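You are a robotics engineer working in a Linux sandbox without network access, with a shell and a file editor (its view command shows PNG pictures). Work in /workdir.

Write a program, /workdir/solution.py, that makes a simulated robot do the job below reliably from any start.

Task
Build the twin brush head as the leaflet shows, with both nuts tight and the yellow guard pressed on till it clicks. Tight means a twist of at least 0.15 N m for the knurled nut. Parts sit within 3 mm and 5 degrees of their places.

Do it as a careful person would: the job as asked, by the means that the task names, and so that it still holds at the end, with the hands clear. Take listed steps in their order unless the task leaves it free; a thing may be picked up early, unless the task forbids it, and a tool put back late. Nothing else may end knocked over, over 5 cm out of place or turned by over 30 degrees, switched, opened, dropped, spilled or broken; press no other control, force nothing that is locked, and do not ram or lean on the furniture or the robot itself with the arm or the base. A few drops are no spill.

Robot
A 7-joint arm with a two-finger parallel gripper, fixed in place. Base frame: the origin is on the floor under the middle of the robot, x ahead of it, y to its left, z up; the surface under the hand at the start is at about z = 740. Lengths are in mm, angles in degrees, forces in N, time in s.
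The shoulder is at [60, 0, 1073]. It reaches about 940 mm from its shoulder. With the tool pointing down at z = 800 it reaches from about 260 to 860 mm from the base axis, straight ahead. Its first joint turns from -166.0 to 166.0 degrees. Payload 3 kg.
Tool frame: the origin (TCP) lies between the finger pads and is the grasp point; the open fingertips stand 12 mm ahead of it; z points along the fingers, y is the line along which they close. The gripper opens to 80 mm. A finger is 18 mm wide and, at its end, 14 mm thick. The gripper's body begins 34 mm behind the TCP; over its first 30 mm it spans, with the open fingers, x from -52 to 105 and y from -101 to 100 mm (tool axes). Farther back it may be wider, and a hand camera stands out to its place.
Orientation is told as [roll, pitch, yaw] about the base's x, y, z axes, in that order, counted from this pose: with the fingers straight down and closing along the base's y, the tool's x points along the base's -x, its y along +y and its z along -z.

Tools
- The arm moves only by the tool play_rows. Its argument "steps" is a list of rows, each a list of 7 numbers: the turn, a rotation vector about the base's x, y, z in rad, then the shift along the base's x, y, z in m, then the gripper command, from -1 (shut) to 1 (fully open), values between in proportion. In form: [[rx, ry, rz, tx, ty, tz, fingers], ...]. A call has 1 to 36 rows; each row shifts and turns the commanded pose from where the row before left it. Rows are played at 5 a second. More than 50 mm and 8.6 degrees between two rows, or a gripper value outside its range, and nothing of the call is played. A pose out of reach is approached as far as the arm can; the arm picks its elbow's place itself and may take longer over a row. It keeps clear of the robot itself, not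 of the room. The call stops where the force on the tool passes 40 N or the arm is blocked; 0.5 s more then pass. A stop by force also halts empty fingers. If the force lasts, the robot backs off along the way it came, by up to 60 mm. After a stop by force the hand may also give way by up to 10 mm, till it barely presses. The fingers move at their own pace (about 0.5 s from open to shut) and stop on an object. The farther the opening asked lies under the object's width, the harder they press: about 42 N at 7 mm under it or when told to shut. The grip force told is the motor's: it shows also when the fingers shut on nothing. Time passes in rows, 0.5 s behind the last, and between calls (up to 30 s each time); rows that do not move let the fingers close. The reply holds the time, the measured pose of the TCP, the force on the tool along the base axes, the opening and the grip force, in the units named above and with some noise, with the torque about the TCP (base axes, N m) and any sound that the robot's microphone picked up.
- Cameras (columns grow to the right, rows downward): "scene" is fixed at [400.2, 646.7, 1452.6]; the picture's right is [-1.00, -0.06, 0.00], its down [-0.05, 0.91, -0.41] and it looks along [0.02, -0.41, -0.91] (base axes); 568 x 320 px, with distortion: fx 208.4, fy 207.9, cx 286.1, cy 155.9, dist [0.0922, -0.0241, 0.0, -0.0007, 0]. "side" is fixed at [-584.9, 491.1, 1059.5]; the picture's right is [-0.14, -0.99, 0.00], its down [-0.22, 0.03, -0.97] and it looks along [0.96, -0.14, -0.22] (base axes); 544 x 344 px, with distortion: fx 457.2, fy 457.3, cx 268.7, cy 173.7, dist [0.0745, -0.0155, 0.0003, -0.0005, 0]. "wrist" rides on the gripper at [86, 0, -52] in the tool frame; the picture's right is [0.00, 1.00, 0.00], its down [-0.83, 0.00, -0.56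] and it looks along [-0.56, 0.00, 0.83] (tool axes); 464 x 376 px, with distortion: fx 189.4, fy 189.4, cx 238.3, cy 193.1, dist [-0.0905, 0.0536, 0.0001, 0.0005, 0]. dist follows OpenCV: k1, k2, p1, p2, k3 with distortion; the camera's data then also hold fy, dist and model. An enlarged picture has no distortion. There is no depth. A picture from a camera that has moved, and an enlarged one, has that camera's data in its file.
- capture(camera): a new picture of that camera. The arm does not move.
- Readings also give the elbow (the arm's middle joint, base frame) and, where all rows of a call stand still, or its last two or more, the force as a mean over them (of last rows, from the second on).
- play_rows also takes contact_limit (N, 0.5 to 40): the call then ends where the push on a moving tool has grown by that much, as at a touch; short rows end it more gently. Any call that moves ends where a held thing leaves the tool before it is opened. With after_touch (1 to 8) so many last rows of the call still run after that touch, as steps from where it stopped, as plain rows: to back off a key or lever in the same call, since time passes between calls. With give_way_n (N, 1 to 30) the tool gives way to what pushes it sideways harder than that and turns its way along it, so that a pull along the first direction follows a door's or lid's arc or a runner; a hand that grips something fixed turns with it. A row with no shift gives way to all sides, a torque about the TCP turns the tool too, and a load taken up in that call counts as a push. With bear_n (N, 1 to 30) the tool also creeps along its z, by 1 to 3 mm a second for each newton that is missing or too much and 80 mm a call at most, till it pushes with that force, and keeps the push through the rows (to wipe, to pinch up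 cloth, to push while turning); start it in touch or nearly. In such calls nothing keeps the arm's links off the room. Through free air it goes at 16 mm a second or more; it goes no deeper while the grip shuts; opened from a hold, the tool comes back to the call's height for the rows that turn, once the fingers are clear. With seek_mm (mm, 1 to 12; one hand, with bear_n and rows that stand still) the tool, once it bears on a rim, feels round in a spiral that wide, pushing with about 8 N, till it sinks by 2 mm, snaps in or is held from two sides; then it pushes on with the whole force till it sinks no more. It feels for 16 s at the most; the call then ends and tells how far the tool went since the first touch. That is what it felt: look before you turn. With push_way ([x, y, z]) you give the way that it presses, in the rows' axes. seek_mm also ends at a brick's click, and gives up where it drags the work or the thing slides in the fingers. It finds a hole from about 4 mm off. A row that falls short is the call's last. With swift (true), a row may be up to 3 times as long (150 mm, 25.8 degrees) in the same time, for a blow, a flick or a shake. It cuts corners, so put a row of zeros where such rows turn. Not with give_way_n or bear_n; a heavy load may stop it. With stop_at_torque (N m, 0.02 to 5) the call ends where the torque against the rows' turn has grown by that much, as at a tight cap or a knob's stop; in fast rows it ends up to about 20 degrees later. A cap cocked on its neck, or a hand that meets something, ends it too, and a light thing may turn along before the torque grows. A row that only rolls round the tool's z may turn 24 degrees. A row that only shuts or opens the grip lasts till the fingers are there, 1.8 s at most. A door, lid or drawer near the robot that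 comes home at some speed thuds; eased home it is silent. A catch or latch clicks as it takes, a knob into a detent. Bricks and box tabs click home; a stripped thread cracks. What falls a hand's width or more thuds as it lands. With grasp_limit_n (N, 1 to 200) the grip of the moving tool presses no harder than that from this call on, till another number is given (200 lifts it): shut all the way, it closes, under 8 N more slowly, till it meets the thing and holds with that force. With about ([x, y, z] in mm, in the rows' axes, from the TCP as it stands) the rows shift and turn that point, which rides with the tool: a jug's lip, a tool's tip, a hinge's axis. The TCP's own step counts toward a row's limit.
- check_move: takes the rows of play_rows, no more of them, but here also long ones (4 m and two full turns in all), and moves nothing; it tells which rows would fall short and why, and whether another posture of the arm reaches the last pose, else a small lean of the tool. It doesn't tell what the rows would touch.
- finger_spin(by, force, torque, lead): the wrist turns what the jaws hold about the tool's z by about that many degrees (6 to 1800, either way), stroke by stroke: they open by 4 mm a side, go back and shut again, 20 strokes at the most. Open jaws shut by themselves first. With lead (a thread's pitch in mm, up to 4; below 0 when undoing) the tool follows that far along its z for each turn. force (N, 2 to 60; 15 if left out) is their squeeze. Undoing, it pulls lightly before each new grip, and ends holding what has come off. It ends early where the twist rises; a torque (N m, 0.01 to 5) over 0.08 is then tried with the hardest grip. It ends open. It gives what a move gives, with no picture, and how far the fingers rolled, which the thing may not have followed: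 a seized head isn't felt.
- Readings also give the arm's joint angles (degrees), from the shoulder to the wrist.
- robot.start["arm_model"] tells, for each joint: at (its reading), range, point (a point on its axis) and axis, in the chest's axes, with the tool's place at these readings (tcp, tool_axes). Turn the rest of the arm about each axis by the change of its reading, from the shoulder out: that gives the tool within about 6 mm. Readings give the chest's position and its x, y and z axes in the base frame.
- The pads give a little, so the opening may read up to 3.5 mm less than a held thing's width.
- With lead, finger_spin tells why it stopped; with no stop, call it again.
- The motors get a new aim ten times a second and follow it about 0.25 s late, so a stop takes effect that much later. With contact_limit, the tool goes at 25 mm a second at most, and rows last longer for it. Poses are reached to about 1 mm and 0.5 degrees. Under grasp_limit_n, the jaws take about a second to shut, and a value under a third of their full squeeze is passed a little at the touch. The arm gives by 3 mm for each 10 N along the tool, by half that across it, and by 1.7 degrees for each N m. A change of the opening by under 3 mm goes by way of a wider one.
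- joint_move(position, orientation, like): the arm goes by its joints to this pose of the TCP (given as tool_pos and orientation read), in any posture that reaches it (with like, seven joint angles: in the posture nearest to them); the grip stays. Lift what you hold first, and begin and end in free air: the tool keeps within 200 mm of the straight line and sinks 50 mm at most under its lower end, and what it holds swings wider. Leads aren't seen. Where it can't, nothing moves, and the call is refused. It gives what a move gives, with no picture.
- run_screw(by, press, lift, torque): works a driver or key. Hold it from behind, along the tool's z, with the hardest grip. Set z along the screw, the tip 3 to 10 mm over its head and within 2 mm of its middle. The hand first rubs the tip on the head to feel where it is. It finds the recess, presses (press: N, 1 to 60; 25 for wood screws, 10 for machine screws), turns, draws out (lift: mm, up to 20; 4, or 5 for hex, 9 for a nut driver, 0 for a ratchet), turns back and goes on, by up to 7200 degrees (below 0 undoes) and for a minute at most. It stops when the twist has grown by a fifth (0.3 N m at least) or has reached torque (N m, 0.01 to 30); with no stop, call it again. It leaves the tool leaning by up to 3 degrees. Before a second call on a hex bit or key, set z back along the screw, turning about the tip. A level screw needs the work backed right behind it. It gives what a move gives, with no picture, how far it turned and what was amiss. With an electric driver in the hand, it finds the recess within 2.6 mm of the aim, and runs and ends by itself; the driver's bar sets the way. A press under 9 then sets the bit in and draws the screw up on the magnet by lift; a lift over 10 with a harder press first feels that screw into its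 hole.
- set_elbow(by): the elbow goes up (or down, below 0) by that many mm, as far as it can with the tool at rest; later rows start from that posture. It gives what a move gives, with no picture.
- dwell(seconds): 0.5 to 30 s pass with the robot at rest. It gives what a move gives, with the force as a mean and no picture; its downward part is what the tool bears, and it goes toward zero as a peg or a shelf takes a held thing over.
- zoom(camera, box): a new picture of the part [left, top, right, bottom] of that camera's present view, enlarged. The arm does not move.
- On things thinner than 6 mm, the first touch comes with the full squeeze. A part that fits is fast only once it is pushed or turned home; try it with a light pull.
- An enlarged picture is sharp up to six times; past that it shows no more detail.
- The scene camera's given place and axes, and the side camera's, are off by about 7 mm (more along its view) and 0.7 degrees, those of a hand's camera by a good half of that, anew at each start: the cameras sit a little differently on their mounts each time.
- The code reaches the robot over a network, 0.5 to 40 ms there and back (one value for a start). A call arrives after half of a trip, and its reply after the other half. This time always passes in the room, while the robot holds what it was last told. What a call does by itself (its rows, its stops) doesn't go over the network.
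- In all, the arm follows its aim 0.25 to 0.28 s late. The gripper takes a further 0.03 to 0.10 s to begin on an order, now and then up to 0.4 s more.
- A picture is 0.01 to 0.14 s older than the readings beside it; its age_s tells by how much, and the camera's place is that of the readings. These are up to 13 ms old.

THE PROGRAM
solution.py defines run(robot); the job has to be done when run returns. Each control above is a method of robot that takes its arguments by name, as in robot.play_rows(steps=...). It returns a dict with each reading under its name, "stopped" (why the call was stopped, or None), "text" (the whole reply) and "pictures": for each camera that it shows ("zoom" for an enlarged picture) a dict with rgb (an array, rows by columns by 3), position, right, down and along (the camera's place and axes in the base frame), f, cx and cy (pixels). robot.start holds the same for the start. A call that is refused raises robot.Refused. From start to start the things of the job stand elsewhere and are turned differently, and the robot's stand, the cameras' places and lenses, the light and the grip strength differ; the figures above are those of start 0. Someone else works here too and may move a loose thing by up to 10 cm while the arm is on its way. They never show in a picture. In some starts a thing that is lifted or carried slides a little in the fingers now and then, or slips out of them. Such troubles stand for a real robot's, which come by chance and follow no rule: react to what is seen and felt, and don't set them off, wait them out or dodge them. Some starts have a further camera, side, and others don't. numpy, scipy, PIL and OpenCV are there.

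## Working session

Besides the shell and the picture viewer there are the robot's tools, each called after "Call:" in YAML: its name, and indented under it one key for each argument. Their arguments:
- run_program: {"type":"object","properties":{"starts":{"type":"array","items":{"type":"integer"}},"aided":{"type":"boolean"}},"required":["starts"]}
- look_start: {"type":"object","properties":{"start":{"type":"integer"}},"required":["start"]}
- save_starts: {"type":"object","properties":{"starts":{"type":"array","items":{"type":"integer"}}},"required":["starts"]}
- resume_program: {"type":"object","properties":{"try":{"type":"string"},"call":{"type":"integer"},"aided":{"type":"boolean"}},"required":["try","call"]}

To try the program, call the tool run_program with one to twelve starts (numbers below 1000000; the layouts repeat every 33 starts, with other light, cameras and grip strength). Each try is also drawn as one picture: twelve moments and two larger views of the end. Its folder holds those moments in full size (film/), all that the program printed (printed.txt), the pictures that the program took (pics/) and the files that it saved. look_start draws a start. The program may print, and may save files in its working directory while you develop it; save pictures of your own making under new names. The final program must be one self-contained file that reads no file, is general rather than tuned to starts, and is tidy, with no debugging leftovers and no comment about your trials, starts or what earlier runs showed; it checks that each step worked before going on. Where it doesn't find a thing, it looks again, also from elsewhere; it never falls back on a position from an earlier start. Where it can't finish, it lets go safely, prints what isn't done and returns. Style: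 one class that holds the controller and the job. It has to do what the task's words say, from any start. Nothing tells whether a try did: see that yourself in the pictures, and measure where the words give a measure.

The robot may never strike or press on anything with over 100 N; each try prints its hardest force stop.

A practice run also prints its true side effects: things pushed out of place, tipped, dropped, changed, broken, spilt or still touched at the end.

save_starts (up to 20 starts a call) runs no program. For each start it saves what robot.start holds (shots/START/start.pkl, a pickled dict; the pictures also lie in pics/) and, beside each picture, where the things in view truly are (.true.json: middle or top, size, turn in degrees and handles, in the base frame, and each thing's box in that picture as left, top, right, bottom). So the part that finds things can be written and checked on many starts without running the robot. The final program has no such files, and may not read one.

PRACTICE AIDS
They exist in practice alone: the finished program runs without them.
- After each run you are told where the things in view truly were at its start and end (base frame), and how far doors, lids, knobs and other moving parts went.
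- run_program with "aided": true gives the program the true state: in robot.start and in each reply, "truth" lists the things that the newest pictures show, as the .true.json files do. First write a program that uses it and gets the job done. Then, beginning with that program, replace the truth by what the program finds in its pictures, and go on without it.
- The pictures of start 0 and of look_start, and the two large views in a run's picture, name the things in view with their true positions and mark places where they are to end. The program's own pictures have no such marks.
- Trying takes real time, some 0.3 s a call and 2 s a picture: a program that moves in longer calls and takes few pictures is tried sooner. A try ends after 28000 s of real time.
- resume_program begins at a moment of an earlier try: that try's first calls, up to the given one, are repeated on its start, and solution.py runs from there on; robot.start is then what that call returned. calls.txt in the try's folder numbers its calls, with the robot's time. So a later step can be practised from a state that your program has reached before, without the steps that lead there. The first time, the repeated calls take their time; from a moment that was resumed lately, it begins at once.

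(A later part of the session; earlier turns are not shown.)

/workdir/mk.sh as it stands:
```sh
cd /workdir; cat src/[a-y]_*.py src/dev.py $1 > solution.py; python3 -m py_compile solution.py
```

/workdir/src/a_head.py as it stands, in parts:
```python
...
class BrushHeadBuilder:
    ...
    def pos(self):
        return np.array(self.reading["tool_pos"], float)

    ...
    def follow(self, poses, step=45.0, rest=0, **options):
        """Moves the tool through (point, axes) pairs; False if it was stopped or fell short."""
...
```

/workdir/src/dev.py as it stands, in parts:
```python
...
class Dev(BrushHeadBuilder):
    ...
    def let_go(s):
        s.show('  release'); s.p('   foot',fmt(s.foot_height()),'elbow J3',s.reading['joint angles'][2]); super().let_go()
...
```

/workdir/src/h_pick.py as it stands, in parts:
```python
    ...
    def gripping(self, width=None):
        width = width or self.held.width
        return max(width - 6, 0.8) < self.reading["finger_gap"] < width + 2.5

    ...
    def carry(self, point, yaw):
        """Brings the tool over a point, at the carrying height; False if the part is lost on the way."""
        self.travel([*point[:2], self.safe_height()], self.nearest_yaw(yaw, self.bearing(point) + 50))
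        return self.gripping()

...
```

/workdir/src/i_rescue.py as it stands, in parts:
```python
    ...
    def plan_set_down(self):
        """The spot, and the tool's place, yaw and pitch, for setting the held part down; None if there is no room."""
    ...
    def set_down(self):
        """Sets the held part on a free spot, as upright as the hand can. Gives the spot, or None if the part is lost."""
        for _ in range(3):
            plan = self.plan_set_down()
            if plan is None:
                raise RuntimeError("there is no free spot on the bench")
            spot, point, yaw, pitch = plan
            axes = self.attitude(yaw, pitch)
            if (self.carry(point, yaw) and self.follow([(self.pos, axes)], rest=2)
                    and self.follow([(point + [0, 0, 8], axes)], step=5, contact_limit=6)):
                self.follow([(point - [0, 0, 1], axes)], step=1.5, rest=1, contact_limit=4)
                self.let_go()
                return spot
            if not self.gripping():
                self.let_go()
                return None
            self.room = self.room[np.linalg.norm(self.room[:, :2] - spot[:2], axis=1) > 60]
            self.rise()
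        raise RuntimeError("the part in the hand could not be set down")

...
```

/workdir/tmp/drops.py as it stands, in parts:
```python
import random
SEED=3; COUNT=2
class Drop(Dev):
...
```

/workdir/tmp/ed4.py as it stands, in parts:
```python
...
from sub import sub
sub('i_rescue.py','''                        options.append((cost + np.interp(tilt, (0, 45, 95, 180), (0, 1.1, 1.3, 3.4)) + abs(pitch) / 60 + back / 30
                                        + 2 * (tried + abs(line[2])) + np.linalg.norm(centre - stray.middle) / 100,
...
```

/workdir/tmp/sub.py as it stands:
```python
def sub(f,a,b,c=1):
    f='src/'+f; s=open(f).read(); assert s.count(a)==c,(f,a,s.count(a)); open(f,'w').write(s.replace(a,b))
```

View /workdir/tmp/v2.png

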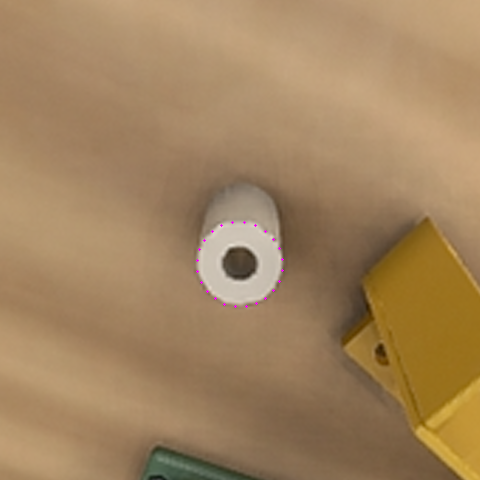

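```bash
cd /workdir && cat > solution.py <<'EOF'
def run(robot):
    print({k: v for k, v in robot.start.items() if k not in ("pictures", "arm_model", "text", "truth")})
    for cam in ("wrist", "scene"):
        r = robot.capture(camera=cam)
    print([t for t in r.get("truth", []) if "roller" in str(t)])
EOF
```

```text
(no output)
```

Call:
resume_program:
  try: "runs/031_start45"
  call: 527
  aided: true

```text
start 45: the program ran to its end; ended at 923 s after 2 calls; force stops 0; side effects: none; picture: runs/032_start45/film.png
truly, at the start (base frame, mm): steel wire wheel middle [451.0, 357.0, 747.0], turned -157.0 degrees; spacer collar middle [648.0, -146.0, 747.0], turned 116.0 degrees; steel wire wheel middle [662.0, 356.0, 747.0], turned -177.0 degrees; spacer collar middle [660.0, 127.0, 747.0], turned -180.0 degrees; brass wire wheel middle [390.0, 472.0, 747.0], turned 13.0 degrees; spacer collar middle [440.0, -89.0, 747.0], turned 58.0 degrees; brass wire wheel middle [548.0, 474.0, 747.0], turned -103.0 degrees; spacer collar middle [561.0, 34.0, 747.0], turned -21.0 degrees; red nylon wheel middle [348.0, 363.0, 747.0], turned 52.0 degrees; spacer collar middle [412.0, 28.0, 747.0], turned -90.0 degrees; red nylon wheel middle [568.0, 350.0, 747.0], turned 65.0 degrees; spacer collar middle [628.0, 13.0, 747.0], turned -69.0 degrees; guide roller middle [383.0, 78.0, 760.0], turned 67.0 degrees; guide roller middle [417.0, -34.0, 760.0], turned 101.0 degrees; knurled nut middle [578.0, -146.0, 750.0], turned 70.0 degrees; knurled nut middle [570.0, -86.0, 750.0], turned 114.0 degrees
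truly, at the end (base frame, mm): steel wire wheel middle [554.0, 240.0, 790.0], turned 90.0 degrees; spacer collar middle [554.0, 240.0, 846.0], turned -150.0 degrees; steel wire wheel middle [555.0, 191.0, 804.0], turned -90.0 degrees; spacer collar middle [554.0, 191.0, 790.0], turned -90.0 degrees; brass wire wheel middle [410.0, 531.0, 747.0], turned -3.0 degrees; spacer collar middle [554.0, 191.0, 832.0], turned 91.0 degrees; brass wire wheel middle [554.0, 240.0, 818.0], turned -89.0 degrees; spacer collar middle [554.0, 240.0, 804.0], turned 30.0 degrees; red nylon wheel middle [554.0, 191.0, 846.0], turned 152.0 degrees; spacer collar middle [554.0, 240.0, 832.0], turned -89.0 degrees; red nylon wheel middle [568.0, 350.0, 747.0], turned 65.0 degrees; spacer collar middle [554.0, 191.0, 818.0], turned -29.0 degrees; guide roller middle [383.0, 78.0, 760.0], turned 67.0 degrees; guide roller middle [417.0, -34.0, 760.0], turned 101.0 degrees; knurled nut middle [519.0, -100.0, 750.0], turned 40.0 degrees; knurled nut middle [569.0, -80.0, 750.0], turned 104.0 degrees
{'stopped': None, 'time': 922.5, 'tool_pos': [409.0, 65.3, 941.8], 'orientation': [12.4, -21.6, 67.4], 'force': [-0.9, 0.0, -0.6], 'moment': [0.0, -0.03, 0.0], 'finger_gap': 0.0, 'grip_force': 18.3, 'joint angles': [65.0, -46.5, -73.0, 160.6, -28.6, 44.3, -47.4], 'elbow': [41.4, -225.6, 1305.7], "joints allow a turn about the tool's z of": [200.0, -190.0], 'chest position': [0.1, -0.1, 1072.8], 'chest axes': [[1.0, -0.0001, 0.0], [0.0001, 1.0, 0.0001], [0.0, -0.0001, 1.0]]}
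[{'name': 'guide roller', 'centre': [383.0, 78.0, 760.0], 'size': [22.0, 22.0, 40.0], 'yaw': 67.0, 'tilt': 0, 'foot_top_z': [740.0, 780.0]}, {'name': 'guide roller', 'centre': [417.0, -34.0, 760.0], 'size': [22.0, 22.0, 40.0], 'yaw': 101.0, 'tilt': 0, 'foot_top_z': [740.0, 780.0]}]
```

```bash
cd /workdir && cat > tmp/ed6.py <<'EOF'
import sys; sys.path.insert(0,'tmp')
from sub import sub
sub('i_rescue.py','''        for _ in range(3):
            plan = self.plan_set_down()''','''        early = np.inf
        for _ in range(4):
            plan = self.plan_set_down()''')
sub('i_rescue.py','''            if (self.carry(point, yaw) and self.follow([(self.pos, axes)], rest=2)
                    and self.follow([(point + [0, 0, 8], axes)], step=5, contact_limit=6)):
                self.follow([(point - [0, 0, 1], axes)], step=1.5, rest=1, contact_limit=4)
                self.let_go()
                return spot
            if not self.gripping():
                self.let_go()
                return None
''','''            down = (self.carry(point, yaw) and self.follow([(self.pos, axes)], rest=2)
                    and self.follow([(point + [0, 0, 8], axes)], step=5, contact_limit=6))
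            if down:
                self.follow([(point - [0, 0, 1], axes)], step=1.5, rest=1, contact_limit=4)
            elif not self.gripping():
                self.let_go()
                return None
            before, early = early, self.pos[2] - point[2]
            if down or (abs(early - before) < 5 and early < 60):    # as early a touch at two spots: the part hangs low
                self.let_go()
                return spot
''')
EOF
python3 tmp/ed6.py; sed -n '/def set_down/,/def grips/p' src/i_rescue.py; grep -h "pins\|MOVED" runs/031*/dev.txt | cut -c1-100 | awk '{printf "%s; ", $0}' | tr -s ' ' | cut -c1-3500
```

```text
    def set_down(self):
        """Sets the held part on a free spot, as upright as the hand can. Gives the spot, or None if the part is lost."""
        early = np.inf
        for _ in range(4):
            plan = self.plan_set_down()
            if plan is None:
                raise RuntimeError("there is no free spot on the bench")
            spot, point, yaw, pitch = plan
            axes = self.attitude(yaw, pitch)
            down = (self.carry(point, yaw) and self.follow([(self.pos, axes)], rest=2)
                    and self.follow([(point + [0, 0, 8], axes)], step=5, contact_limit=6))
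            if down:
                self.follow([(point - [0, 0, 1], axes)], step=1.5, rest=1, contact_limit=4)
            elif not self.gripping():
                self.let_go()
                return None
            before, early = early, self.pos[2] - point[2]
            if down or (abs(early - before) < 5 and early < 60):    # as early a touch at two spots: the part hangs low
                self.let_go()
                return spot
            self.room = self.room[np.linalg.norm(self.room[:, :2] - spot[:2], axis=1) > 60]
            self.rise()
        raise RuntimeError("the part in the hand could not be set down")

    def grips(self, stray):
 pins [-2.0, 0.0, 0.5] [-0.11 0.11 0.19] 1.0; pins [1.5, 0.0, 0.0] [ 0.04 -0.23 0.07] 1.0; pins [0.5, 0.5, -1.5] [-0.14 0.01 0.05] 1.0; pins [2.0, 0.0, 0.0] [-0.03 0.3 0.16] 1.0; pins [-2.5, 0.0, 0.0] [0.05 0.04 0.11] 1.0; pins [-1.0, -1.0, 2.0] [-0.09 0.13 0.14] 1.0; pins [0.0, -2.0, 0.5] [ 0.2 -0.28 0.29] 1.0; pins [1.0, -1.5, 0.5] [ 0.26 -0.21 0.49] 1.0; pins [-1.5, 0.0, 0.5] [ 0.25 -0.23 0.62] 1.0; pins [-1.5, -1.0, 1.0] [ 0.19 -0.23 0.56] 1.0; pins [-1.5, -1.5, 1.0] [ 0.03 -0.32 0.52] 1.0; pins [-1.0, -1.0, 0.5] [ 0.21 0.2 -0.02] 1.0; pins [1.5, -1.0, -0.5] [ 0.09 0.09 -0.01] 1.0; pins [1.5, -1.0, -0.5] [ 0.01 0.22 -0.03] 1.0; pins [0.0, 0.5, 2.0] [-0.02 0.38 -0.08] 1.0; pins [-2.0, 2.5, -0.5] [-0.04 0.1 -0.01] 1.0; pins [0.5, -2.0, 1.0] [ 0.01 -0.25 0.26] 0.75; pins [0.0, -2.0, 1.0] [-0.01 -0.03 0.18] 0.75; pins [-2.0, -0.5, 0.5] [ 0. -0.06 0.3 ] 0.75; pins [1.5, -0.5, -0.5] [0.08 0.06 0.21] 0.75; pins [0.5, -2.0, 0.5] [-0.32 0.14 -0.17] 0.75; pins [-1.0, 0.0, -1.0] [-0.36 0.27 -0.04] 1.0; pins [-1.0, -0.5, 1.5] [ 0.09 -0.03 0.16] 1.0; pins [-0.5, -0.5, 1.5] [-0.04 -0.08 0.26] 1.0; pins [0.0, -1.0, 2.0] [-0.03 0. 0.04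] 1.0; pins [-1.5, -0.5, -1.5] [-0.11 0. 0.28] 1.0; pins [-0.5, -1.0, -1.0] [-0.14 0.16 0.32] 1.0; pins [-2.5, 0.5, -0.5] [-0.26 -0.08 0.48] 1.0; pins [-1.0, 0.0, 2.0] [0.09 0.18 0.14] 1.0; pins [0.5, -1.5, 0.5] [-0.11 0.29 -0.06] 1.0; pins [-2.5, 0.5, 0.5] [-0.22 0.19 0.03] 1.0; 
```

```bash
cd /workdir && sed -i 's/^SEED=3; COUNT=2/SEED=11; COUNT=2/' tmp/drops.py && bash mk.sh tmp/drops.py
```

```text
(no output)
```

Call:
run_program:
  starts: [54,55,56,57,58,66,67,70,73,74,77,78]

```text
start 54: the program ran to its end; ended at 1416 s after 666 calls; force stops 0; side effects: none; picture: runs/033_start54/film.png
truly, at the start (base frame, mm): steel wire wheel middle [44.0, 517.0, 747.0], turned -128.0 degrees; spacer collar middle [364.0, 287.0, 747.0], turned 90.0 degrees; steel wire wheel middle [145.0, 372.0, 747.0], turned -94.0 degrees; spacer collar middle [492.0, 436.0, 747.0], turned -160.0 degrees; brass wire wheel middle [182.0, 574.0, 747.0], turned -136.0 degrees; spacer collar middle [458.0, 240.0, 747.0], turned 10.0 degrees; brass wire wheel middle [120.0, 642.0, 747.0], turned -36.0 degrees; spacer collar middle [462.0, 553.0, 747.0], turned -175.0 degrees; red nylon wheel middle [239.0, 329.0, 747.0], turned -162.0 degrees; spacer collar middle [430.0, 496.0, 747.0], turned 170.0 degrees; red nylon wheel middle [238.0, 658.0, 747.0], turned -113.0 degrees; spacer collar middle [477.0, 333.0, 747.0], turned 173.0 degrees; guide roller middle [389.0, 238.0, 760.0], turned 67.0 degrees; guide roller middle [621.0, 180.0, 760.0], turned -124.0 degrees; knurled nut middle [533.0, 104.0, 750.0], turned -163.0 degrees; knurled nut middle [562.0, 146.0, 750.0], turned -116.0 degrees
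truly, at the end (base frame, mm): steel wire wheel middle [364.0, 421.0, 804.0], turned -105.0 degrees; spacer collar middle [364.0, 421.0, 818.0], turned 136.0 degrees; steel wire wheel middle [329.0, 456.0, 790.0], turned -105.0 degrees; spacer collar middle [329.0, 456.0, 804.0], turned 134.0 degrees; brass wire wheel middle [329.0, 456.0, 818.0], turned -45.0 degrees; spacer collar middle [329.0, 456.0, 860.0], turned 15.0 degrees; brass wire wheel middle [364.0, 421.0, 832.0], turned -45.0 degrees; spacer collar middle [329.0, 456.0, 832.0], turned -105.0 degrees; red nylon wheel middle [329.0, 456.0, 846.0], turned 15.0 degrees; spacer collar middle [364.0, 421.0, 790.0], turned 75.0 degrees; red nylon wheel middle [364.0, 421.0, 860.0], turned -105.0 degrees; spacer collar middle [364.0, 421.0, 846.0], turned -45.0 degrees; guide roller middle [298.0, 414.0, 800.0], turned 35.0 degrees; guide roller middle [322.0, 390.0, 800.0], turned -82.0 degrees; knurled nut middle [364.0, 421.0, 878.0], turned -86.0 degrees; knurled nut middle [329.0, 456.0, 878.0], turned -27.0 degrees
done 17 real 1726 STOP: the held thing left the tool;@210 heard:thud@210 unseated@212 unseated@231 unseated@234 survey@272 ex:bra@307 STOP: the held thing left the tool;@460 heard:thud@460 unseated@463 unseated@483 unseated@486 survey@527 ex:red@561 slid:red@693 DROP:gua@1200 nograsp:gua@1202 survey@1241 ex:gua@1274 setdown:gua@1322 ex:gua@1352 heard:snap@1409

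start 55: the program ran to its end; ended at 1317 s after 627 calls; force stops 0; side effects: none; picture: runs/033_start55/film.png
truly, at the start (base frame, mm): steel wire wheel middle [610.0, -410.0, 747.0], turned 4.0 degrees; spacer collar middle [395.0, -557.0, 747.0], turned -19.0 degrees; steel wire wheel middle [751.0, -234.0, 747.0], turned 40.0 degrees; spacer collar middle [332.0, -357.0, 747.0], turned -166.0 degrees; brass wire wheel middle [450.0, -160.0, 747.0], turned 107.0 degrees; spacer collar middle [243.0, -363.0, 747.0], turned 69.0 degrees; brass wire wheel middle [601.0, -63.0, 747.0], turned 176.0 degrees; spacer collar middle [277.0, -424.0, 747.0], turned 143.0 degrees; red nylon wheel middle [573.0, -204.0, 747.0], turned -13.0 degrees; spacer collar middle [564.0, -503.0, 747.0], turned 130.0 degrees; red nylon wheel middle [716.0, -137.0, 747.0], turned 60.0 degrees; spacer collar middle [321.0, -652.0, 747.0], turned 161.0 degrees; guide roller middle [374.0, -470.0, 760.0], turned 34.0 degrees; guide roller middle [246.0, -500.0, 760.0], turned 151.0 degrees; knurled nut middle [143.0, -505.0, 750.0], turned 49.0 degrees; knurled nut middle [475.0, -536.0, 750.0], turned 38.0 degrees
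truly, at the end (base frame, mm): steel wire wheel middle [526.0, -329.0, 790.0], turned -75.0 degrees; spacer collar middle [526.0, -329.0, 804.0], turned 45.0 degrees; steel wire wheel middle [491.0, -364.0, 804.0], turned 45.0 degrees; spacer collar middle [492.0, -364.0, 790.0], turned -134.0 degrees; brass wire wheel middle [526.0, -329.0, 818.0], turned 165.0 degrees; spacer collar middle [526.0, -329.0, 832.0], turned 105.0 degrees; brass wire wheel middle [492.0, -364.0, 832.0], turned 165.0 degrees; spacer collar middle [491.0, -364.0, 818.0], turned -135.0 degrees; red nylon wheel middle [526.0, -330.0, 846.0], turned 105.0 degrees; spacer collar middle [526.0, -330.0, 860.0], turned 165.0 degrees; red nylon wheel middle [491.0, -364.0, 860.0], turned 45.0 degrees; spacer collar middle [491.0, -364.0, 846.0], turned -135.0 degrees; guide roller middle [484.0, -297.0, 800.0], turned 2.0 degrees; guide roller middle [460.0, -322.0, 800.0], turned 130.0 degrees; knurled nut middle [492.0, -364.0, 878.0], turned 129.0 degrees; knurled nut middle [526.0, -329.0, 878.0], turned 91.0 degrees
done 17 real 1676 nograsp:col@138 survey@177 ex:col@207 rescue:col@207 setdown:col@233 ex:col@266 heard:thud@365 nograsp:ste@366 survey@401 ex:ste@436 rescue:nut@710 setdown:nut@735 heard:thud@736 STOP: the held thing left the tool;@737 survey@775 ex:nut@805 heard:snap@1310

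start 56: the program ran to its end; ended at 1355 s after 637 calls; force stops 0; side effects: none; picture: runs/033_start56/film.png
truly, at the start (base frame, mm): steel wire wheel middle [641.0, 578.0, 747.0], turned 51.0 degrees; spacer collar middle [494.0, -140.0, 747.0], turned 31.0 degrees; steel wire wheel middle [434.0, 82.0, 747.0], turned 106.0 degrees; spacer collar middle [437.0, 370.0, 747.0], turned -34.0 degrees; brass wire wheel middle [476.0, 601.0, 747.0], turned 103.0 degrees; spacer collar middle [676.0, 73.0, 747.0], turned -4.0 degrees; brass wire wheel middle [443.0, 452.0, 747.0], turned 120.0 degrees; spacer collar middle [541.0, -30.0, 747.0], turned -89.0 degrees; red nylon wheel middle [664.0, 429.0, 747.0], turned -140.0 degrees; spacer collar middle [445.0, 163.0, 747.0], turned 155.0 degrees; red nylon wheel middle [556.0, 432.0, 747.0], turned 51.0 degrees; spacer collar middle [399.0, 266.0, 747.0], turned 51.0 degrees; guide roller middle [748.0, 175.0, 760.0], turned 32.0 degrees; guide roller middle [570.0, 59.0, 760.0], turned -137.0 degrees; knurled nut middle [508.0, 19.0, 750.0], turned -159.0 degrees; knurled nut middle [385.0, 14.0, 750.0], turned 35.0 degrees
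truly, at the end (base frame, mm): steel wire wheel middle [605.0, 240.0, 804.0], turned -30.0 degrees; spacer collar middle [605.0, 289.0, 860.0], turned 90.0 degrees; steel wire wheel middle [605.0, 290.0, 790.0], turned 150.0 degrees; spacer collar middle [605.0, 289.0, 804.0], turned -30.0 degrees; brass wire wheel middle [605.0, 240.0, 832.0], turned 90.0 degrees; spacer collar middle [605.0, 240.0, 818.0], turned -30.0 degrees; brass wire wheel middle [605.0, 290.0, 818.0], turned 90.0 degrees; spacer collar middle [605.0, 240.0, 846.0], turned -88.0 degrees; red nylon wheel middle [605.0, 240.0, 860.0], turned -90.0 degrees; spacer collar middle [605.0, 240.0, 790.0], turned 148.0 degrees; red nylon wheel middle [605.0, 289.0, 846.0], turned 90.0 degrees; spacer collar middle [605.0, 289.0, 832.0], turned 30.0 degrees; guide roller middle [553.0, 282.0, 800.0], turned -7.0 degrees; guide roller middle [553.0, 248.0, 800.0], turned -171.0 degrees; knurled nut middle [605.0, 290.0, 878.0], turned -117.0 degrees; knurled nut middle [605.0, 241.0, 878.0], turned 77.0 degrees
done 17 real 1761 rescue:ste@72 STOP: the held thing left the tool;@109 survey@146 ex:ste@173 rescue:ste@173 setdown:ste@194 ex:ste@230 nograsp:col@271 survey@310 ex:col@344 rescue:col@478 STOP: the held thing left the tool;@501 heard:thud@501 survey@542 ex:col@580 slid:col@660 heard:snap@1348

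start 57: the program ran to its end; ended at 921 s after 427 calls; force stops 0; side effects: none; picture: runs/033_start57/film.png
truly, at the start (base frame, mm): steel wire wheel middle [462.0, 538.0, 747.0], turned 88.0 degrees; spacer collar middle [647.0, 301.0, 747.0], turned 9.0 degrees; steel wire wheel middle [122.0, 414.0, 747.0], turned -106.0 degrees; spacer collar middle [520.0, 416.0, 747.0], turned -70.0 degrees; brass wire wheel middle [348.0, 652.0, 747.0], turned 127.0 degrees; spacer collar middle [564.0, 178.0, 747.0], turned -86.0 degrees; brass wire wheel middle [244.0, 671.0, 747.0], turned -155.0 degrees; spacer collar middle [573.0, 83.0, 747.0], turned -27.0 degrees; red nylon wheel middle [262.0, 556.0, 747.0], turned 178.0 degrees; spacer collar middle [305.0, 448.0, 747.0], turned 146.0 degrees; red nylon wheel middle [232.0, 364.0, 747.0], turned -28.0 degrees; spacer collar middle [562.0, 309.0, 747.0], turned 25.0 degrees; guide roller middle [707.0, 308.0, 760.0], turned -139.0 degrees; guide roller middle [527.0, -11.0, 760.0], turned -2.0 degrees; knurled nut middle [683.0, 196.0, 750.0], turned -73.0 degrees; knurled nut middle [504.0, 245.0, 750.0], turned 3.0 degrees
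truly, at the end (base frame, mm): steel wire wheel middle [400.0, 385.0, 790.0], turned -165.0 degrees; spacer collar middle [400.0, 385.0, 832.0], turned 135.0 degrees; steel wire wheel middle [435.0, 350.0, 804.0], turned -105.0 degrees; spacer collar middle [435.0, 350.0, 790.0], turned -104.0 degrees; brass wire wheel middle [400.0, 385.0, 818.0], turned 135.0 degrees; spacer collar middle [435.0, 350.0, 846.0], turned 15.0 degrees; brass wire wheel middle [435.0, 350.0, 832.0], turned -165.0 degrees; spacer collar middle [400.0, 385.0, 860.0], turned 75.0 degrees; red nylon wheel middle [435.0, 350.0, 860.0], turned -165.0 degrees; red nylon wheel middle [400.0, 385.0, 846.0], turned -45.0 degrees; spacer collar middle [435.0, 350.0, 818.0], turned 76.0 degrees; guide roller middle [369.0, 343.0, 800.0], turned -164.0 degrees; guide roller middle [393.0, 319.0, 800.0], turned -1.0 degrees; knurled nut middle [435.0, 350.0, 878.0], turned 0.0 degrees; knurled nut middle [400.0, 385.0, 878.0], turned -1.0 degrees; yellow guard middle [442.0, 392.0, 828.0], turned -45.0 degrees
done 17 real 1179 heard:snap@913

start 58: the program ran to its end; ended at 914 s after 427 calls; force stops 0; side effects: none; picture: runs/033_start58/film.png
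truly, at the start (base frame, mm): steel wire wheel middle [398.0, 584.0, 747.0], turned -58.0 degrees; spacer collar middle [253.0, 242.0, 747.0], turned -37.0 degrees; steel wire wheel middle [89.0, 496.0, 747.0], turned 164.0 degrees; spacer collar middle [772.0, 304.0, 747.0], turned -15.0 degrees; brass wire wheel middle [66.0, 617.0, 747.0], turned 68.0 degrees; spacer collar middle [577.0, 310.0, 747.0], turned 112.0 degrees; brass wire wheel middle [261.0, 709.0, 747.0], turned 44.0 degrees; spacer collar middle [548.0, 222.0, 747.0], turned 64.0 degrees; red nylon wheel middle [201.0, 371.0, 747.0], turned 162.0 degrees; spacer collar middle [444.0, 235.0, 747.0], turned -33.0 degrees; red nylon wheel middle [206.0, 538.0, 747.0], turned -123.0 degrees; spacer collar middle [607.0, 255.0, 747.0], turned 32.0 degrees; guide roller middle [459.0, 108.0, 760.0], turned 158.0 degrees; guide roller middle [657.0, 216.0, 760.0], turned -179.0 degrees; knurled nut middle [545.0, 442.0, 750.0], turned -61.0 degrees; knurled nut middle [322.0, 244.0, 750.0], turned 14.0 degrees
truly, at the end (base frame, mm): steel wire wheel middle [330.0, 456.0, 790.0], turned -45.0 degrees; spacer collar middle [364.0, 421.0, 790.0], turned 15.0 degrees; steel wire wheel middle [364.0, 421.0, 804.0], turned -165.0 degrees; spacer collar middle [329.0, 455.0, 860.0], turned 75.0 degrees; brass wire wheel middle [364.0, 421.0, 832.0], turned 75.0 degrees; spacer collar middle [364.0, 421.0, 818.0], turned 135.0 degrees; brass wire wheel middle [329.0, 456.0, 818.0], turned 75.0 degrees; spacer collar middle [329.0, 455.0, 832.0], turned 134.0 degrees; red nylon wheel middle [329.0, 456.0, 846.0], turned -105.0 degrees; spacer collar middle [329.0, 456.0, 804.0], turned -44.0 degrees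; red nylon wheel middle [364.0, 420.0, 860.0], turned 15.0 degrees; spacer collar middle [364.0, 421.0, 846.0], turned -165.0 degrees; guide roller middle [298.0, 414.0, 800.0], turned 142.0 degrees; guide roller middle [322.0, 390.0, 800.0], turned -113.0 degrees; knurled nut middle [364.0, 421.0, 878.0], turned 66.0 degrees; knurled nut middle [329.0, 456.0, 878.0], turned 96.0 degrees
done 17 real 1241 heard:snap@906

start 66: the program ran to its end; ended at 1118 s after 511 calls; force stops 0; side effects: none; picture: runs/033_start66/film.png
truly, at the start (base frame, mm): steel wire wheel middle [23.0, 580.0, 747.0], turned -136.0 degrees; spacer collar middle [429.0, 182.0, 747.0], turned -4.0 degrees; steel wire wheel middle [224.0, 395.0, 747.0], turned 24.0 degrees; spacer collar middle [348.0, 198.0, 747.0], turned -101.0 degrees; brass wire wheel middle [115.0, 681.0, 747.0], turned -138.0 degrees; spacer collar middle [438.0, 250.0, 747.0], turned -146.0 degrees; brass wire wheel middle [185.0, 632.0, 747.0], turned -20.0 degrees; spacer collar middle [343.0, 293.0, 747.0], turned -55.0 degrees; red nylon wheel middle [248.0, 730.0, 747.0], turned -158.0 degrees; spacer collar middle [345.0, 641.0, 747.0], turned -31.0 degrees; red nylon wheel middle [87.0, 519.0, 747.0], turned -81.0 degrees; spacer collar middle [488.0, 527.0, 747.0], turned -72.0 degrees; guide roller middle [539.0, 152.0, 760.0], turned -11.0 degrees; guide roller middle [295.0, 268.0, 760.0], turned -34.0 degrees; knurled nut middle [648.0, 341.0, 750.0], turned 88.0 degrees; knurled nut middle [215.0, 500.0, 750.0], turned 135.0 degrees
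truly, at the end (base frame, mm): steel wire wheel middle [364.0, 492.0, 804.0], turned -165.0 degrees; spacer collar middle [329.0, 526.0, 860.0], turned 75.0 degrees; steel wire wheel middle [329.0, 526.0, 790.0], turned 75.0 degrees; spacer collar middle [364.0, 492.0, 846.0], turned -45.0 degrees; brass wire wheel middle [364.0, 492.0, 832.0], turned -105.0 degrees; spacer collar middle [329.0, 526.0, 832.0], turned -105.0 degrees; brass wire wheel middle [329.0, 526.0, 818.0], turned 15.0 degrees; spacer collar middle [364.0, 492.0, 818.0], turned -105.0 degrees; red nylon wheel middle [330.0, 526.0, 846.0], turned -165.0 degrees; spacer collar middle [364.0, 492.0, 790.0], turned -105.0 degrees; red nylon wheel middle [364.0, 491.0, 860.0], turned -46.0 degrees; spacer collar middle [329.0, 526.0, 804.0], turned 16.0 degrees; guide roller middle [322.0, 460.0, 800.0], turned -145.0 degrees; guide roller middle [298.0, 484.0, 800.0], turned -83.0 degrees; knurled nut middle [364.0, 492.0, 878.0], turned 67.0 degrees; knurled nut middle [329.0, 526.0, 878.0], turned -113.0 degrees
done 17 real 1496 DROP:rol@905 nograsp:rol@908 survey@946 ex:rol@975 rescue:rol@975 setdown:rol@1000 ex:rol@1037 heard:snap@1109

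start 67: the program ran to its end; ended at 979 s after 456 calls; force stops 0; side effects: none; picture: runs/033_start67/film.png
truly, at the start (base frame, mm): steel wire wheel middle [285.0, 608.0, 747.0], turned -125.0 degrees; spacer collar middle [433.0, 270.0, 747.0], turned 170.0 degrees; steel wire wheel middle [133.0, 617.0, 747.0], turned -97.0 degrees; spacer collar middle [559.0, 524.0, 747.0], turned -17.0 degrees; brass wire wheel middle [221.0, 459.0, 747.0], turned 122.0 degrees; spacer collar middle [460.0, 152.0, 747.0], turned 120.0 degrees; brass wire wheel middle [278.0, 777.0, 747.0], turned -168.0 degrees; spacer collar middle [525.0, 329.0, 747.0], turned -76.0 degrees; red nylon wheel middle [110.0, 487.0, 747.0], turned 132.0 degrees; spacer collar middle [544.0, 66.0, 747.0], turned -33.0 degrees; red nylon wheel middle [227.0, 676.0, 747.0], turned 72.0 degrees; spacer collar middle [805.0, 437.0, 747.0], turned -112.0 degrees; guide roller middle [562.0, 236.0, 760.0], turned 111.0 degrees; guide roller middle [535.0, 272.0, 760.0], turned 55.0 degrees; knurled nut middle [505.0, 112.0, 750.0], turned -73.0 degrees; knurled nut middle [337.0, 314.0, 750.0], turned 19.0 degrees
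truly, at the end (base frame, mm): steel wire wheel middle [400.0, 456.0, 790.0], turned -105.0 degrees; spacer collar middle [434.0, 421.0, 818.0], turned -105.0 degrees; steel wire wheel middle [434.0, 421.0, 804.0], turned -105.0 degrees; spacer collar middle [400.0, 455.0, 804.0], turned 15.0 degrees; brass wire wheel middle [400.0, 456.0, 818.0], turned 135.0 degrees; spacer collar middle [400.0, 456.0, 832.0], turned 135.0 degrees; brass wire wheel middle [434.0, 421.0, 832.0], turned -105.0 degrees; spacer collar middle [435.0, 421.0, 790.0], turned 16.0 degrees; red nylon wheel middle [435.0, 421.0, 860.0], turned 135.0 degrees; spacer collar middle [434.0, 421.0, 846.0], turned 15.0 degrees; red nylon wheel middle [400.0, 455.0, 846.0], turned 75.0 degrees; spacer collar middle [400.0, 456.0, 860.0], turned 135.0 degrees; guide roller middle [392.0, 389.0, 800.0], turned 86.0 degrees; guide roller middle [368.0, 413.0, 800.0], turned 1.0 degrees; knurled nut middle [434.0, 421.0, 878.0], turned 2.0 degrees; knurled nut middle [400.0, 456.0, 878.0], turned 73.0 degrees
done 17 real 1285 rescue:col@63 setdown:col@103 ex:col@140 heard:snap@972

start 70: the program ran to its end; ended at 1329 s after 607 calls; force stops 0; side effects: none; picture: runs/033_start70/film.png
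truly, at the start (base frame, mm): steel wire wheel middle [327.0, 591.0, 747.0], turned -19.0 degrees; spacer collar middle [490.0, 77.0, 747.0], turned -127.0 degrees; steel wire wheel middle [354.0, 472.0, 747.0], turned 179.0 degrees; spacer collar middle [535.0, 145.0, 747.0], turned 138.0 degrees; brass wire wheel middle [443.0, 584.0, 747.0], turned -74.0 degrees; spacer collar middle [405.0, -2.0, 747.0], turned -134.0 degrees; brass wire wheel middle [634.0, 627.0, 747.0], turned -151.0 degrees; spacer collar middle [311.0, -21.0, 747.0], turned 115.0 degrees; red nylon wheel middle [630.0, 527.0, 747.0], turned 174.0 degrees; spacer collar middle [401.0, 364.0, 747.0], turned -49.0 degrees; red nylon wheel middle [623.0, 437.0, 747.0], turned 86.0 degrees; spacer collar middle [601.0, -2.0, 747.0], turned 129.0 degrees; guide roller middle [306.0, 202.0, 760.0], turned 53.0 degrees; guide roller middle [376.0, 76.0, 760.0], turned 58.0 degrees; knurled nut middle [424.0, 201.0, 750.0], turned -96.0 degrees; knurled nut middle [741.0, -78.0, 750.0], turned 106.0 degrees
truly, at the end (base frame, mm): steel wire wheel middle [505.0, 291.0, 804.0], turned -30.0 degrees; spacer collar middle [505.0, 339.0, 832.0], turned -90.0 degrees; steel wire wheel middle [505.0, 340.0, 790.0], turned 150.0 degrees; spacer collar middle [505.0, 340.0, 804.0], turned -90.0 degrees; brass wire wheel middle [505.0, 290.0, 832.0], turned -90.0 degrees; spacer collar middle [505.0, 339.0, 860.0], turned -89.0 degrees; brass wire wheel middle [505.0, 339.0, 818.0], turned -150.0 degrees; spacer collar middle [505.0, 290.0, 818.0], turned 151.0 degrees; red nylon wheel middle [505.0, 290.0, 860.0], turned -149.0 degrees; spacer collar middle [505.0, 291.0, 790.0], turned 29.0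 degrees; red nylon wheel middle [505.0, 339.0, 846.0], turned 90.0 degrees; spacer collar middle [505.0, 290.0, 846.0], turned 90.0 degrees; guide roller middle [453.0, 332.0, 800.0], turned -6.0 degrees; guide roller middle [453.0, 298.0, 800.0], turned 5.0 degrees; knurled nut middle [505.0, 339.0, 878.0], turned -70.0 degrees; knurled nut middle [505.0, 290.0, 878.0], turned 158.0 degrees
done 17 real 1633 ex:-@97 ex:bra@112 noplan@112 rescue:col@112 setdown:col@136 STOP: the held thing left the tool;@147 heard:thud@147 survey@186 ex:col@217 ex:bra@236 rescue:bra@236 setdown:bra@259 ex:bra@292 DROP:gua@1114 nograsp:gua@1116 survey@1154 ex:gua@1183 setdown:gua@1230 ex:gua@1264 heard:snap@1322

start 73: the program ran to its end; ended at 1068 s after 479 calls; force stops 0; side effects: none; picture: runs/033_start73/film.png
truly, at the start (base frame, mm): steel wire wheel middle [600.0, -9.0, 747.0], turned 51.0 degrees; spacer collar middle [629.0, -413.0, 747.0], turned 82.0 degrees; steel wire wheel middle [582.0, -121.0, 747.0], turned 48.0 degrees; spacer collar middle [320.0, -414.0, 747.0], turned 101.0 degrees; brass wire wheel middle [697.0, -51.0, 747.0], turned -116.0 degrees; spacer collar middle [465.0, -549.0, 747.0], turned 166.0 degrees; brass wire wheel middle [813.0, -204.0, 747.0], turned 133.0 degrees; spacer collar middle [182.0, -433.0, 747.0], turned 55.0 degrees; red nylon wheel middle [478.0, -189.0, 747.0], turned -110.0 degrees; spacer collar middle [499.0, -488.0, 747.0], turned -91.0 degrees; red nylon wheel middle [668.0, -267.0, 747.0], turned 37.0 degrees; spacer collar middle [284.0, -331.0, 747.0], turned -18.0 degrees; guide roller middle [313.0, -510.0, 760.0], turned -69.0 degrees; guide roller middle [343.0, -314.0,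 760.0], turned 120.0 degrees; knurled nut middle [233.0, -584.0, 750.0], turned 3.0 degrees; knurled nut middle [385.0, -440.0, 750.0], turned -35.0 degrees
truly, at the end (base frame, mm): steel wire wheel middle [492.0, -364.0, 804.0], turned 105.0 degrees; spacer collar middle [491.0, -364.0, 790.0], turned -135.0 degrees; steel wire wheel middle [526.0, -329.0, 790.0], turned 45.0 degrees; spacer collar middle [492.0, -364.0, 818.0], turned 105.0 degrees; brass wire wheel middle [491.0, -363.0, 832.0], turned -135.0 degrees; spacer collar middle [526.0, -329.0, 832.0], turned -136.0 degrees; brass wire wheel middle [526.0, -329.0, 818.0], turned 165.0 degrees; spacer collar middle [526.0, -329.0, 860.0], turned 104.0 degrees; red nylon wheel middle [526.0, -329.0, 846.0], turned -16.0 degrees; spacer collar middle [526.0, -329.0, 804.0], turned -75.0 degrees; red nylon wheel middle [491.0, -364.0, 860.0], turned 105.0 degrees; spacer collar middle [491.0, -364.0, 846.0], turned 45.0 degrees; guide roller middle [460.0, -321.0, 800.0], turned -101.0 degrees; guide roller middle [484.0, -298.0, 800.0], turned 76.0 degrees; knurled nut middle [492.0, -364.0, 878.0], turned 126.0 degrees; knurled nut middle [526.0, -329.0, 878.0], turned 4.0 degrees
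done 17 real 1386 DROP:nut@433 heard:thud@435 nograsp:nut@436 survey@473 ex:nut@506 slid:rol@1021 heard:snap@1063

start 74: the program ran to its end; ended at 1659 s after 786 calls; force stops 0; side effects: none; picture: runs/033_start74/film.png
truly, at the start (base frame, mm): steel wire wheel middle [272.0, 821.0, 747.0], turned 91.0 degrees; spacer collar middle [184.0, 498.0, 747.0], turned 89.0 degrees; steel wire wheel middle [350.0, 346.0, 747.0], turned -61.0 degrees; spacer collar middle [588.0, 347.0, 747.0], turned 14.0 degrees; brass wire wheel middle [94.0, 700.0, 747.0], turned -138.0 degrees; spacer collar middle [626.0, 453.0, 747.0], turned -81.0 degrees; brass wire wheel middle [180.0, 621.0, 747.0], turned -132.0 degrees; spacer collar middle [538.0, 206.0, 747.0], turned -124.0 degrees; red nylon wheel middle [129.0, 814.0, 747.0], turned 136.0 degrees; spacer collar middle [500.0, 453.0, 747.0], turned -141.0 degrees; red nylon wheel middle [378.0, 716.0, 747.0], turned -100.0 degrees; spacer collar middle [318.0, 441.0, 747.0], turned 40.0 degrees; guide roller middle [467.0, 390.0, 760.0], turned 141.0 degrees; guide roller middle [551.0, 441.0, 760.0], turned -92.0 degrees; knurled nut middle [412.0, 214.0, 750.0], turned 39.0 degrees; knurled nut middle [507.0, 308.0, 750.0], turned -154.0 degrees
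truly, at the end (base frame, mm): steel wire wheel middle [364.0, 562.0, 804.0], turned 76.0 degrees; spacer collar middle [329.0, 597.0, 804.0], turned 135.0 degrees; steel wire wheel middle [329.0, 597.0, 790.0], turned 15.0 degrees; spacer collar middle [364.0, 562.0, 846.0], turned 75.0 degrees; brass wire wheel middle [364.0, 562.0, 832.0], turned 15.0 degrees; spacer collar middle [329.0, 597.0, 832.0], turned -105.0 degrees; brass wire wheel middle [329.0, 597.0, 818.0], turned -105.0 degrees; spacer collar middle [330.0, 597.0, 860.0], turned -45.0 degrees; red nylon wheel middle [364.0, 562.0, 860.0], turned 136.0 degrees; spacer collar middle [364.0, 562.0, 818.0], turned -45.0 degrees; red nylon wheel middle [330.0, 597.0, 846.0], turned 15.0 degrees; spacer collar middle [364.0, 562.0, 790.0], turned 76.0 degrees; guide roller middle [298.0, 555.0, 800.0], turned 97.0 degrees; guide roller middle [322.0, 531.0, 800.0], turned -135.0 degrees; knurled nut middle [364.0, 562.0, 878.0], turned 99.0 degrees; knurled nut middle [329.0, 597.0, 878.0], turned -100.0 degrees
done 17 real 2064 ex:-@107 ex:red@122 rescue:red@122 survey@180 ex:red@211 rescue:ste@211 STOP: the held thing left the tool;@237 survey@272 ex:ste@300 rescue:ste@300 setdown:ste@322 ex:ste@355 DROP:col@434 nograsp:col@436 survey@471 ex:col@506 STOP: the held thing left the tool;@683 heard:thud@683 unseated@684 unseated@704 unseated@707 survey@750 ex:bra@780 slid:red@851 slid:rol@1399 STOP: the held thing left the tool;@1449 nograsp:gua@1450 survey@1485 ex:gua@1516 setdown:gua@1563 ex:gua@1593 heard:snap@1651

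start 77: the program ran to its end; ended at 1097 s after 504 calls; force stops 0; side effects: none; picture: runs/033_start77/film.png
truly, at the start (base frame, mm): steel wire wheel middle [766.0, 404.0, 747.0], turned -20.0 degrees; spacer collar middle [664.0, 340.0, 747.0], turned -108.0 degrees; steel wire wheel middle [509.0, 296.0, 747.0], turned -105.0 degrees; spacer collar middle [443.0, -170.0, 747.0], turned 12.0 degrees; brass wire wheel middle [615.0, 423.0, 747.0], turned -164.0 degrees; spacer collar middle [616.0, -128.0, 747.0], turned -156.0 degrees; brass wire wheel middle [787.0, 254.0, 747.0], turned 58.0 degrees; spacer collar middle [634.0, -186.0, 747.0], turned -65.0 degrees; red nylon wheel middle [616.0, 506.0, 747.0], turned -96.0 degrees; spacer collar middle [609.0, 283.0, 747.0], turned -29.0 degrees; red nylon wheel middle [488.0, 398.0, 747.0], turned -138.0 degrees; spacer collar middle [657.0, 29.0, 747.0], turned 116.0 degrees; guide roller middle [819.0, 126.0, 760.0], turned -5.0 degrees; guide roller middle [459.0, -58.0, 760.0], turned 37.0 degrees; knurled nut middle [553.0, -127.0, 750.0], turned -11.0 degrees; knurled nut middle [538.0, 65.0, 750.0], turned 156.0 degrees
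truly, at the end (base frame, mm): steel wire wheel middle [655.0, 141.0, 804.0], turned 30.0 degrees; spacer collar middle [655.0, 141.0, 818.0], turned 30.0 degrees; steel wire wheel middle [655.0, 189.0, 790.0], turned -30.0 degrees; spacer collar middle [655.0, 190.0, 860.0], turned 90.0 degrees; brass wire wheel middle [655.0, 140.0, 832.0], turned -150.0 degrees; spacer collar middle [655.0, 190.0, 832.0], turned -150.0 degrees; brass wire wheel middle [655.0, 190.0, 818.0], turned 90.0 degrees; spacer collar middle [655.0, 141.0, 846.0], turned -30.0 degrees; red nylon wheel middle [655.0, 140.0, 860.0], turned -90.0 degrees; spacer collar middle [655.0, 141.0, 790.0], turned 151.0 degrees; red nylon wheel middle [655.0, 189.0, 846.0], turned -150.0 degrees; spacer collar middle [655.0, 190.0, 804.0], turned 150.0 degrees; guide roller middle [603.0, 182.0, 800.0], turned -47.0 degrees; guide roller middle [603.0, 148.0, 800.0], turned 3.0 degrees; knurled nut middle [655.0, 141.0, 878.0], turned 54.0 degrees; knurled nut middle [655.0, 190.0, 878.0], turned -167.0 degrees
done 17 real 1427 rescue:ste@63 setdown:ste@99 ex:ste@138 nograsp:ste@149 survey@182 ex:ste@213 heard:snap@1088

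start 78: the program ran to its end; ended at 1109 s after 503 calls; force stops 0; side effects: none; picture: runs/033_start78/film.png
truly, at the start (base frame, mm): steel wire wheel middle [451.0, 357.0, 747.0], turned -157.0 degrees; spacer collar middle [648.0, -146.0, 747.0], turned 116.0 degrees; steel wire wheel middle [662.0, 356.0, 747.0], turned -177.0 degrees; spacer collar middle [660.0, 127.0, 747.0], turned -180.0 degrees; brass wire wheel middle [390.0, 472.0, 747.0], turned 13.0 degrees; spacer collar middle [440.0, -89.0, 747.0], turned 58.0 degrees; brass wire wheel middle [548.0, 474.0, 747.0], turned -103.0 degrees; spacer collar middle [561.0, 34.0, 747.0], turned -21.0 degrees; red nylon wheel middle [348.0, 363.0, 747.0], turned 52.0 degrees; spacer collar middle [412.0, 28.0, 747.0], turned -90.0 degrees; red nylon wheel middle [568.0, 350.0, 747.0], turned 65.0 degrees; spacer collar middle [628.0, 13.0, 747.0], turned -69.0 degrees; guide roller middle [383.0, 78.0, 760.0], turned 67.0 degrees; guide roller middle [417.0, -34.0, 760.0], turned 101.0 degrees; knurled nut middle [578.0, -146.0, 750.0], turned 70.0 degrees; knurled nut middle [570.0, -86.0, 750.0], turned 114.0 degrees
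truly, at the end (base frame, mm): steel wire wheel middle [555.0, 190.0, 804.0], turned 90.0 degrees; spacer collar middle [555.0, 239.0, 860.0], turned -150.0 degrees; steel wire wheel middle [555.0, 240.0, 790.0], turned -90.0 degrees; spacer collar middle [555.0, 190.0, 790.0], turned 146.0 degrees; brass wire wheel middle [555.0, 190.0, 832.0], turned 30.0 degrees; spacer collar middle [555.0, 191.0, 846.0], turned 90.0 degrees; brass wire wheel middle [555.0, 239.0, 818.0], turned -90.0 degrees; spacer collar middle [555.0, 239.0, 804.0], turned 30.0 degrees; red nylon wheel middle [555.0, 190.0, 860.0], turned 150.0 degrees; spacer collar middle [555.0, 240.0, 832.0], turned -90.0 degrees; red nylon wheel middle [555.0, 240.0, 846.0], turned -150.0 degrees; spacer collar middle [555.0, 190.0, 818.0], turned -30.0 degrees; guide roller middle [504.0, 232.0, 800.0], turned 8.0 degrees; guide roller middle [503.0, 198.0, 800.0], turned 61.0 degrees; knurled nut middle [555.0, 190.0, 878.0], turned -160.0 degrees; knurled nut middle [555.0, 239.0, 878.0], turned 153.0 degrees
done 17 real 1413 rescue:gua@892 setdown:gua@908 DROP:gua@908 heard:thud@910 survey@952 ex:gua@985 rescue:gua@985 setdown:gua@1010 ex:gua@1044 heard:snap@1101
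```

```bash
cd /workdir && for s in 56 74 55; do echo "--- $s"; grep -n -B2 -A5 "## rescue" runs/033_start$s/dev.txt | grep -v "^--\|##" | cut -c1-215 | head -24; done
```

```text
--- 56
4-survey#8 gu1.00 nu0.99 re0.99 st0.99 br0.94 co0.97 ro0.94 co1.00 co0.99 br0.93 re0.76 co0.96 co0.89 nu1.00 co1.00 st0.98 ro0.91 missing [] spots ['[0.0, 0.0]'] 1
5-  plan_rescue steel wheel ('[-312.2, 33.0, 16.8]', 'dir', [-0.0, 0.21, -0.98], 'line', [-1.0, -0.0, 0.0], 57.0)
7-   stop t 109.0 kit [-312.6, 10.0, 133.2] o [0.2, -12.3, 0.1] F [-0.1, -0.2, 2.8] gap 0.2 14.3 STOP r 7: the held thing left the tool; the commanded pose is now
9-  RESCUE FAILED t 110.7 kit [-311.3, -2.7, 181.6] o [0.0, -12.2, 0.1] F [0.3, -0.8, -0.6] gap 0.2 14.0 
11-survey#23 gu1.00 nu0.99 re1.00 br0.93 co0.96 ro0.92 co0.99 co0.98 ro0.92 br0.90 re0.79 co0.96 co0.87 co0.99 nu1.00 st0.99 missing ['steel wheel'] spots ['[-316.1, 24.5]', '[0.0, 0.0]'] 2
14-  plan_rescue steel wheel ('[-315.6, 25.8, 17.0]', 'dir', [-0.21, 0.0, -0.98], 'line', [-0.02, -1.0, 0.0], 57.0)
17-  plan_set_down ('[-252.0, -87.4]', 'r', 691, 'z', '16.91', 'turn', -60, 'pitch', -15) gap 57.3
18-  release t 210.7 kit [-252.9, -88.2, 17.3] o [-0.1, -14.9, -11.5] F [0.1, -0.7, 1.4] gap 57.2 19.6 
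19-   foot 0.44 elbow J3 2.7
20-  rescued t 213.8 kit [-253.7, -89.2, 175.6] o [-0.1, -14.9, -11.5] F [0.6, -0.5, -0.5] gap 65.2 0.0 
69-== the collar of layer 3 on the right
70-  plan_rescue collar ('[190.1, 68.9, 16.4]', 'dir', [0.24, 0.33, -0.91], 'line', [-0.81, 0.59, 0.0], 24.0)
72-   stop t 501.0 kit [147.6, 8.8, 184.6] o [0.1, -24.1, -36.0] F [0.2, -0.1, 0.0] gap 0.1 16.2 STOP r 9: the held thing left the tool; the commanded pose is now
75-  RESCUE FAILED t 501.7 kit [145.3, 8.3, 184.5] o [0.1, -24.1, -36.0] F [-0.2, 0.7, -0.4] gap 0.1 15.4 
76-  squared -47.3 -4.6
--- 74
10-  plan_rescue red wheel ('[-319.4, 10.6, 17.2]', 'dir', [-0.11, 0.17, -0.98], 'line', [-0.84, -0.54, 0.0], 57.0)
12-  RESCUE FAILED t 143.7 kit [-298.6, -20.1, 183.1] o [-0.1, -12.1, 77.7] F [0.8, 0.2, 0.4] gap 67.2 0.2 
13-  squared -44.2 -12.3
15-survey#30 gu1.00 br1.00 ro0.96 ro0.98 co1.00 co0.99 st0.95 co0.97 br0.93 st1.00 co1.00 co0.96 co0.99 nu0.99 re0.56 nu0.99 missing ['red wheel'] spots ['[-340.4, -48.1]', '[0.0, 0.0]'] 2
16-examine#45 [-340.4, -48.1] r 787 ['red1.10'] cpu 1.8 -> ('red wheel', '[-342.0, -46.4, 7.5]', 'up', [0.01, 0.03, 1.0])
18-  plan_rescue steel wheel ('[-222.1, 115.4, 16.7]', 'dir', [-0.14, 0.28, -0.95], 'line', [-0.89, -0.45, 0.0], 57.0)
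20-   stop t 237.0 kit [-200.7, 71.9, 170.3] o [-0.3, -18.7, 72.1] F [-0.1, 0.1, 1.7] gap 0.2 25.6 STOP r 8: the held thing left the tool; the commanded pose is now
22-  RESCUE FAILED t 237.9 kit [-196.9, 67.2, 182.0] o [0.0, -17.7, 72.0] F [0.0, -0.5, 0.3] gap 0.2 25.3 
24-survey#49 gu1.00 br1.00 ro0.97 co0.99 co0.99 ro0.96 br0.93 co0.98 st1.00 co1.00 co0.99 co0.97 nu0.99 re0.54 re0.62 nu0.98 missing ['steel wheel'] spots ['[-210.3, 93.3]', '[0.0, 0.0]'] 2
27-  plan_rescue steel wheel ('[-209.6, 95.2, 17.0]', 'dir', [-0.14, 0.15, -0.98], 'line', [-0.72, -0.69, 0.0], 57.0)
30-  plan_set_down ('[-208.9, -182.5]', 'r', 599, 'z', '16.96', 'turn', 0, 'pitch', -12) gap 56.9
31-   stop t 338.1 kit [-207.5, -183.1, 16.9] o [-0.1, -12.0, 88.8] F [-0.4, -0.3, -0.6] gap 56.9 34.8 STOP r 7: F changed by as much as was asked; th
32-  release t 338.1 kit [-207.5, -183.1, 16.9] o [-0.1, -12.0, 88.8] F [-0.4, -0.3, -0.6] gap 56.9 34.8 STOP r 7: F changed by as much as was asked; th
33-   foot 0.06 elbow J3 0.9
--- 55
24-  plan_rescue collar ('[70.4, 150.8, 17.2]', 'dir', [0.13, -0.17, -0.98], 'line', [-0.86, -0.5, -0.03], 24.0)
27-  plan_set_down ('[453.1, -176.2]', 'r', 541, 'z', '17.28', 'turn', 0, 'pitch', 11) gap 23.0
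28-  release t 249.3 kit [455.0, -174.5, 17.9] o [-0.3, 11.2, -89.8] F [0.3, -0.7, 1.8] gap 23.0 24.2 
29-   foot 0.58 elbow J3 -5.5
30-  rescued t 252.4 kit [455.2, -175.5, 174.9] o [-0.2, 11.3, -89.8] F [0.2, -0.4, 0.3] gap 32.0 0.1 
124-== the left nut
125-  plan_rescue nut ('[158.3, 108.9, 19.0]', 'dir', [0.08, 0.07, -0.99], 'line', [-0.63, 0.78, 0.0], 24.0)
128-  plan_set_down ('[204.1, -108.7]', 'r', 472, 'z', '18.18', 'turn', 0, 'pitch', -6) gap 23.1
130-   stop t 737.1 kit [154.7, 77.2, 217.0] o [0.0, -2.8, -92.9] F [-1.3, -2.9, 2.3] gap 0.3 18.8 STOP r 2: the held thing left the tool; the commanded pose is now
```

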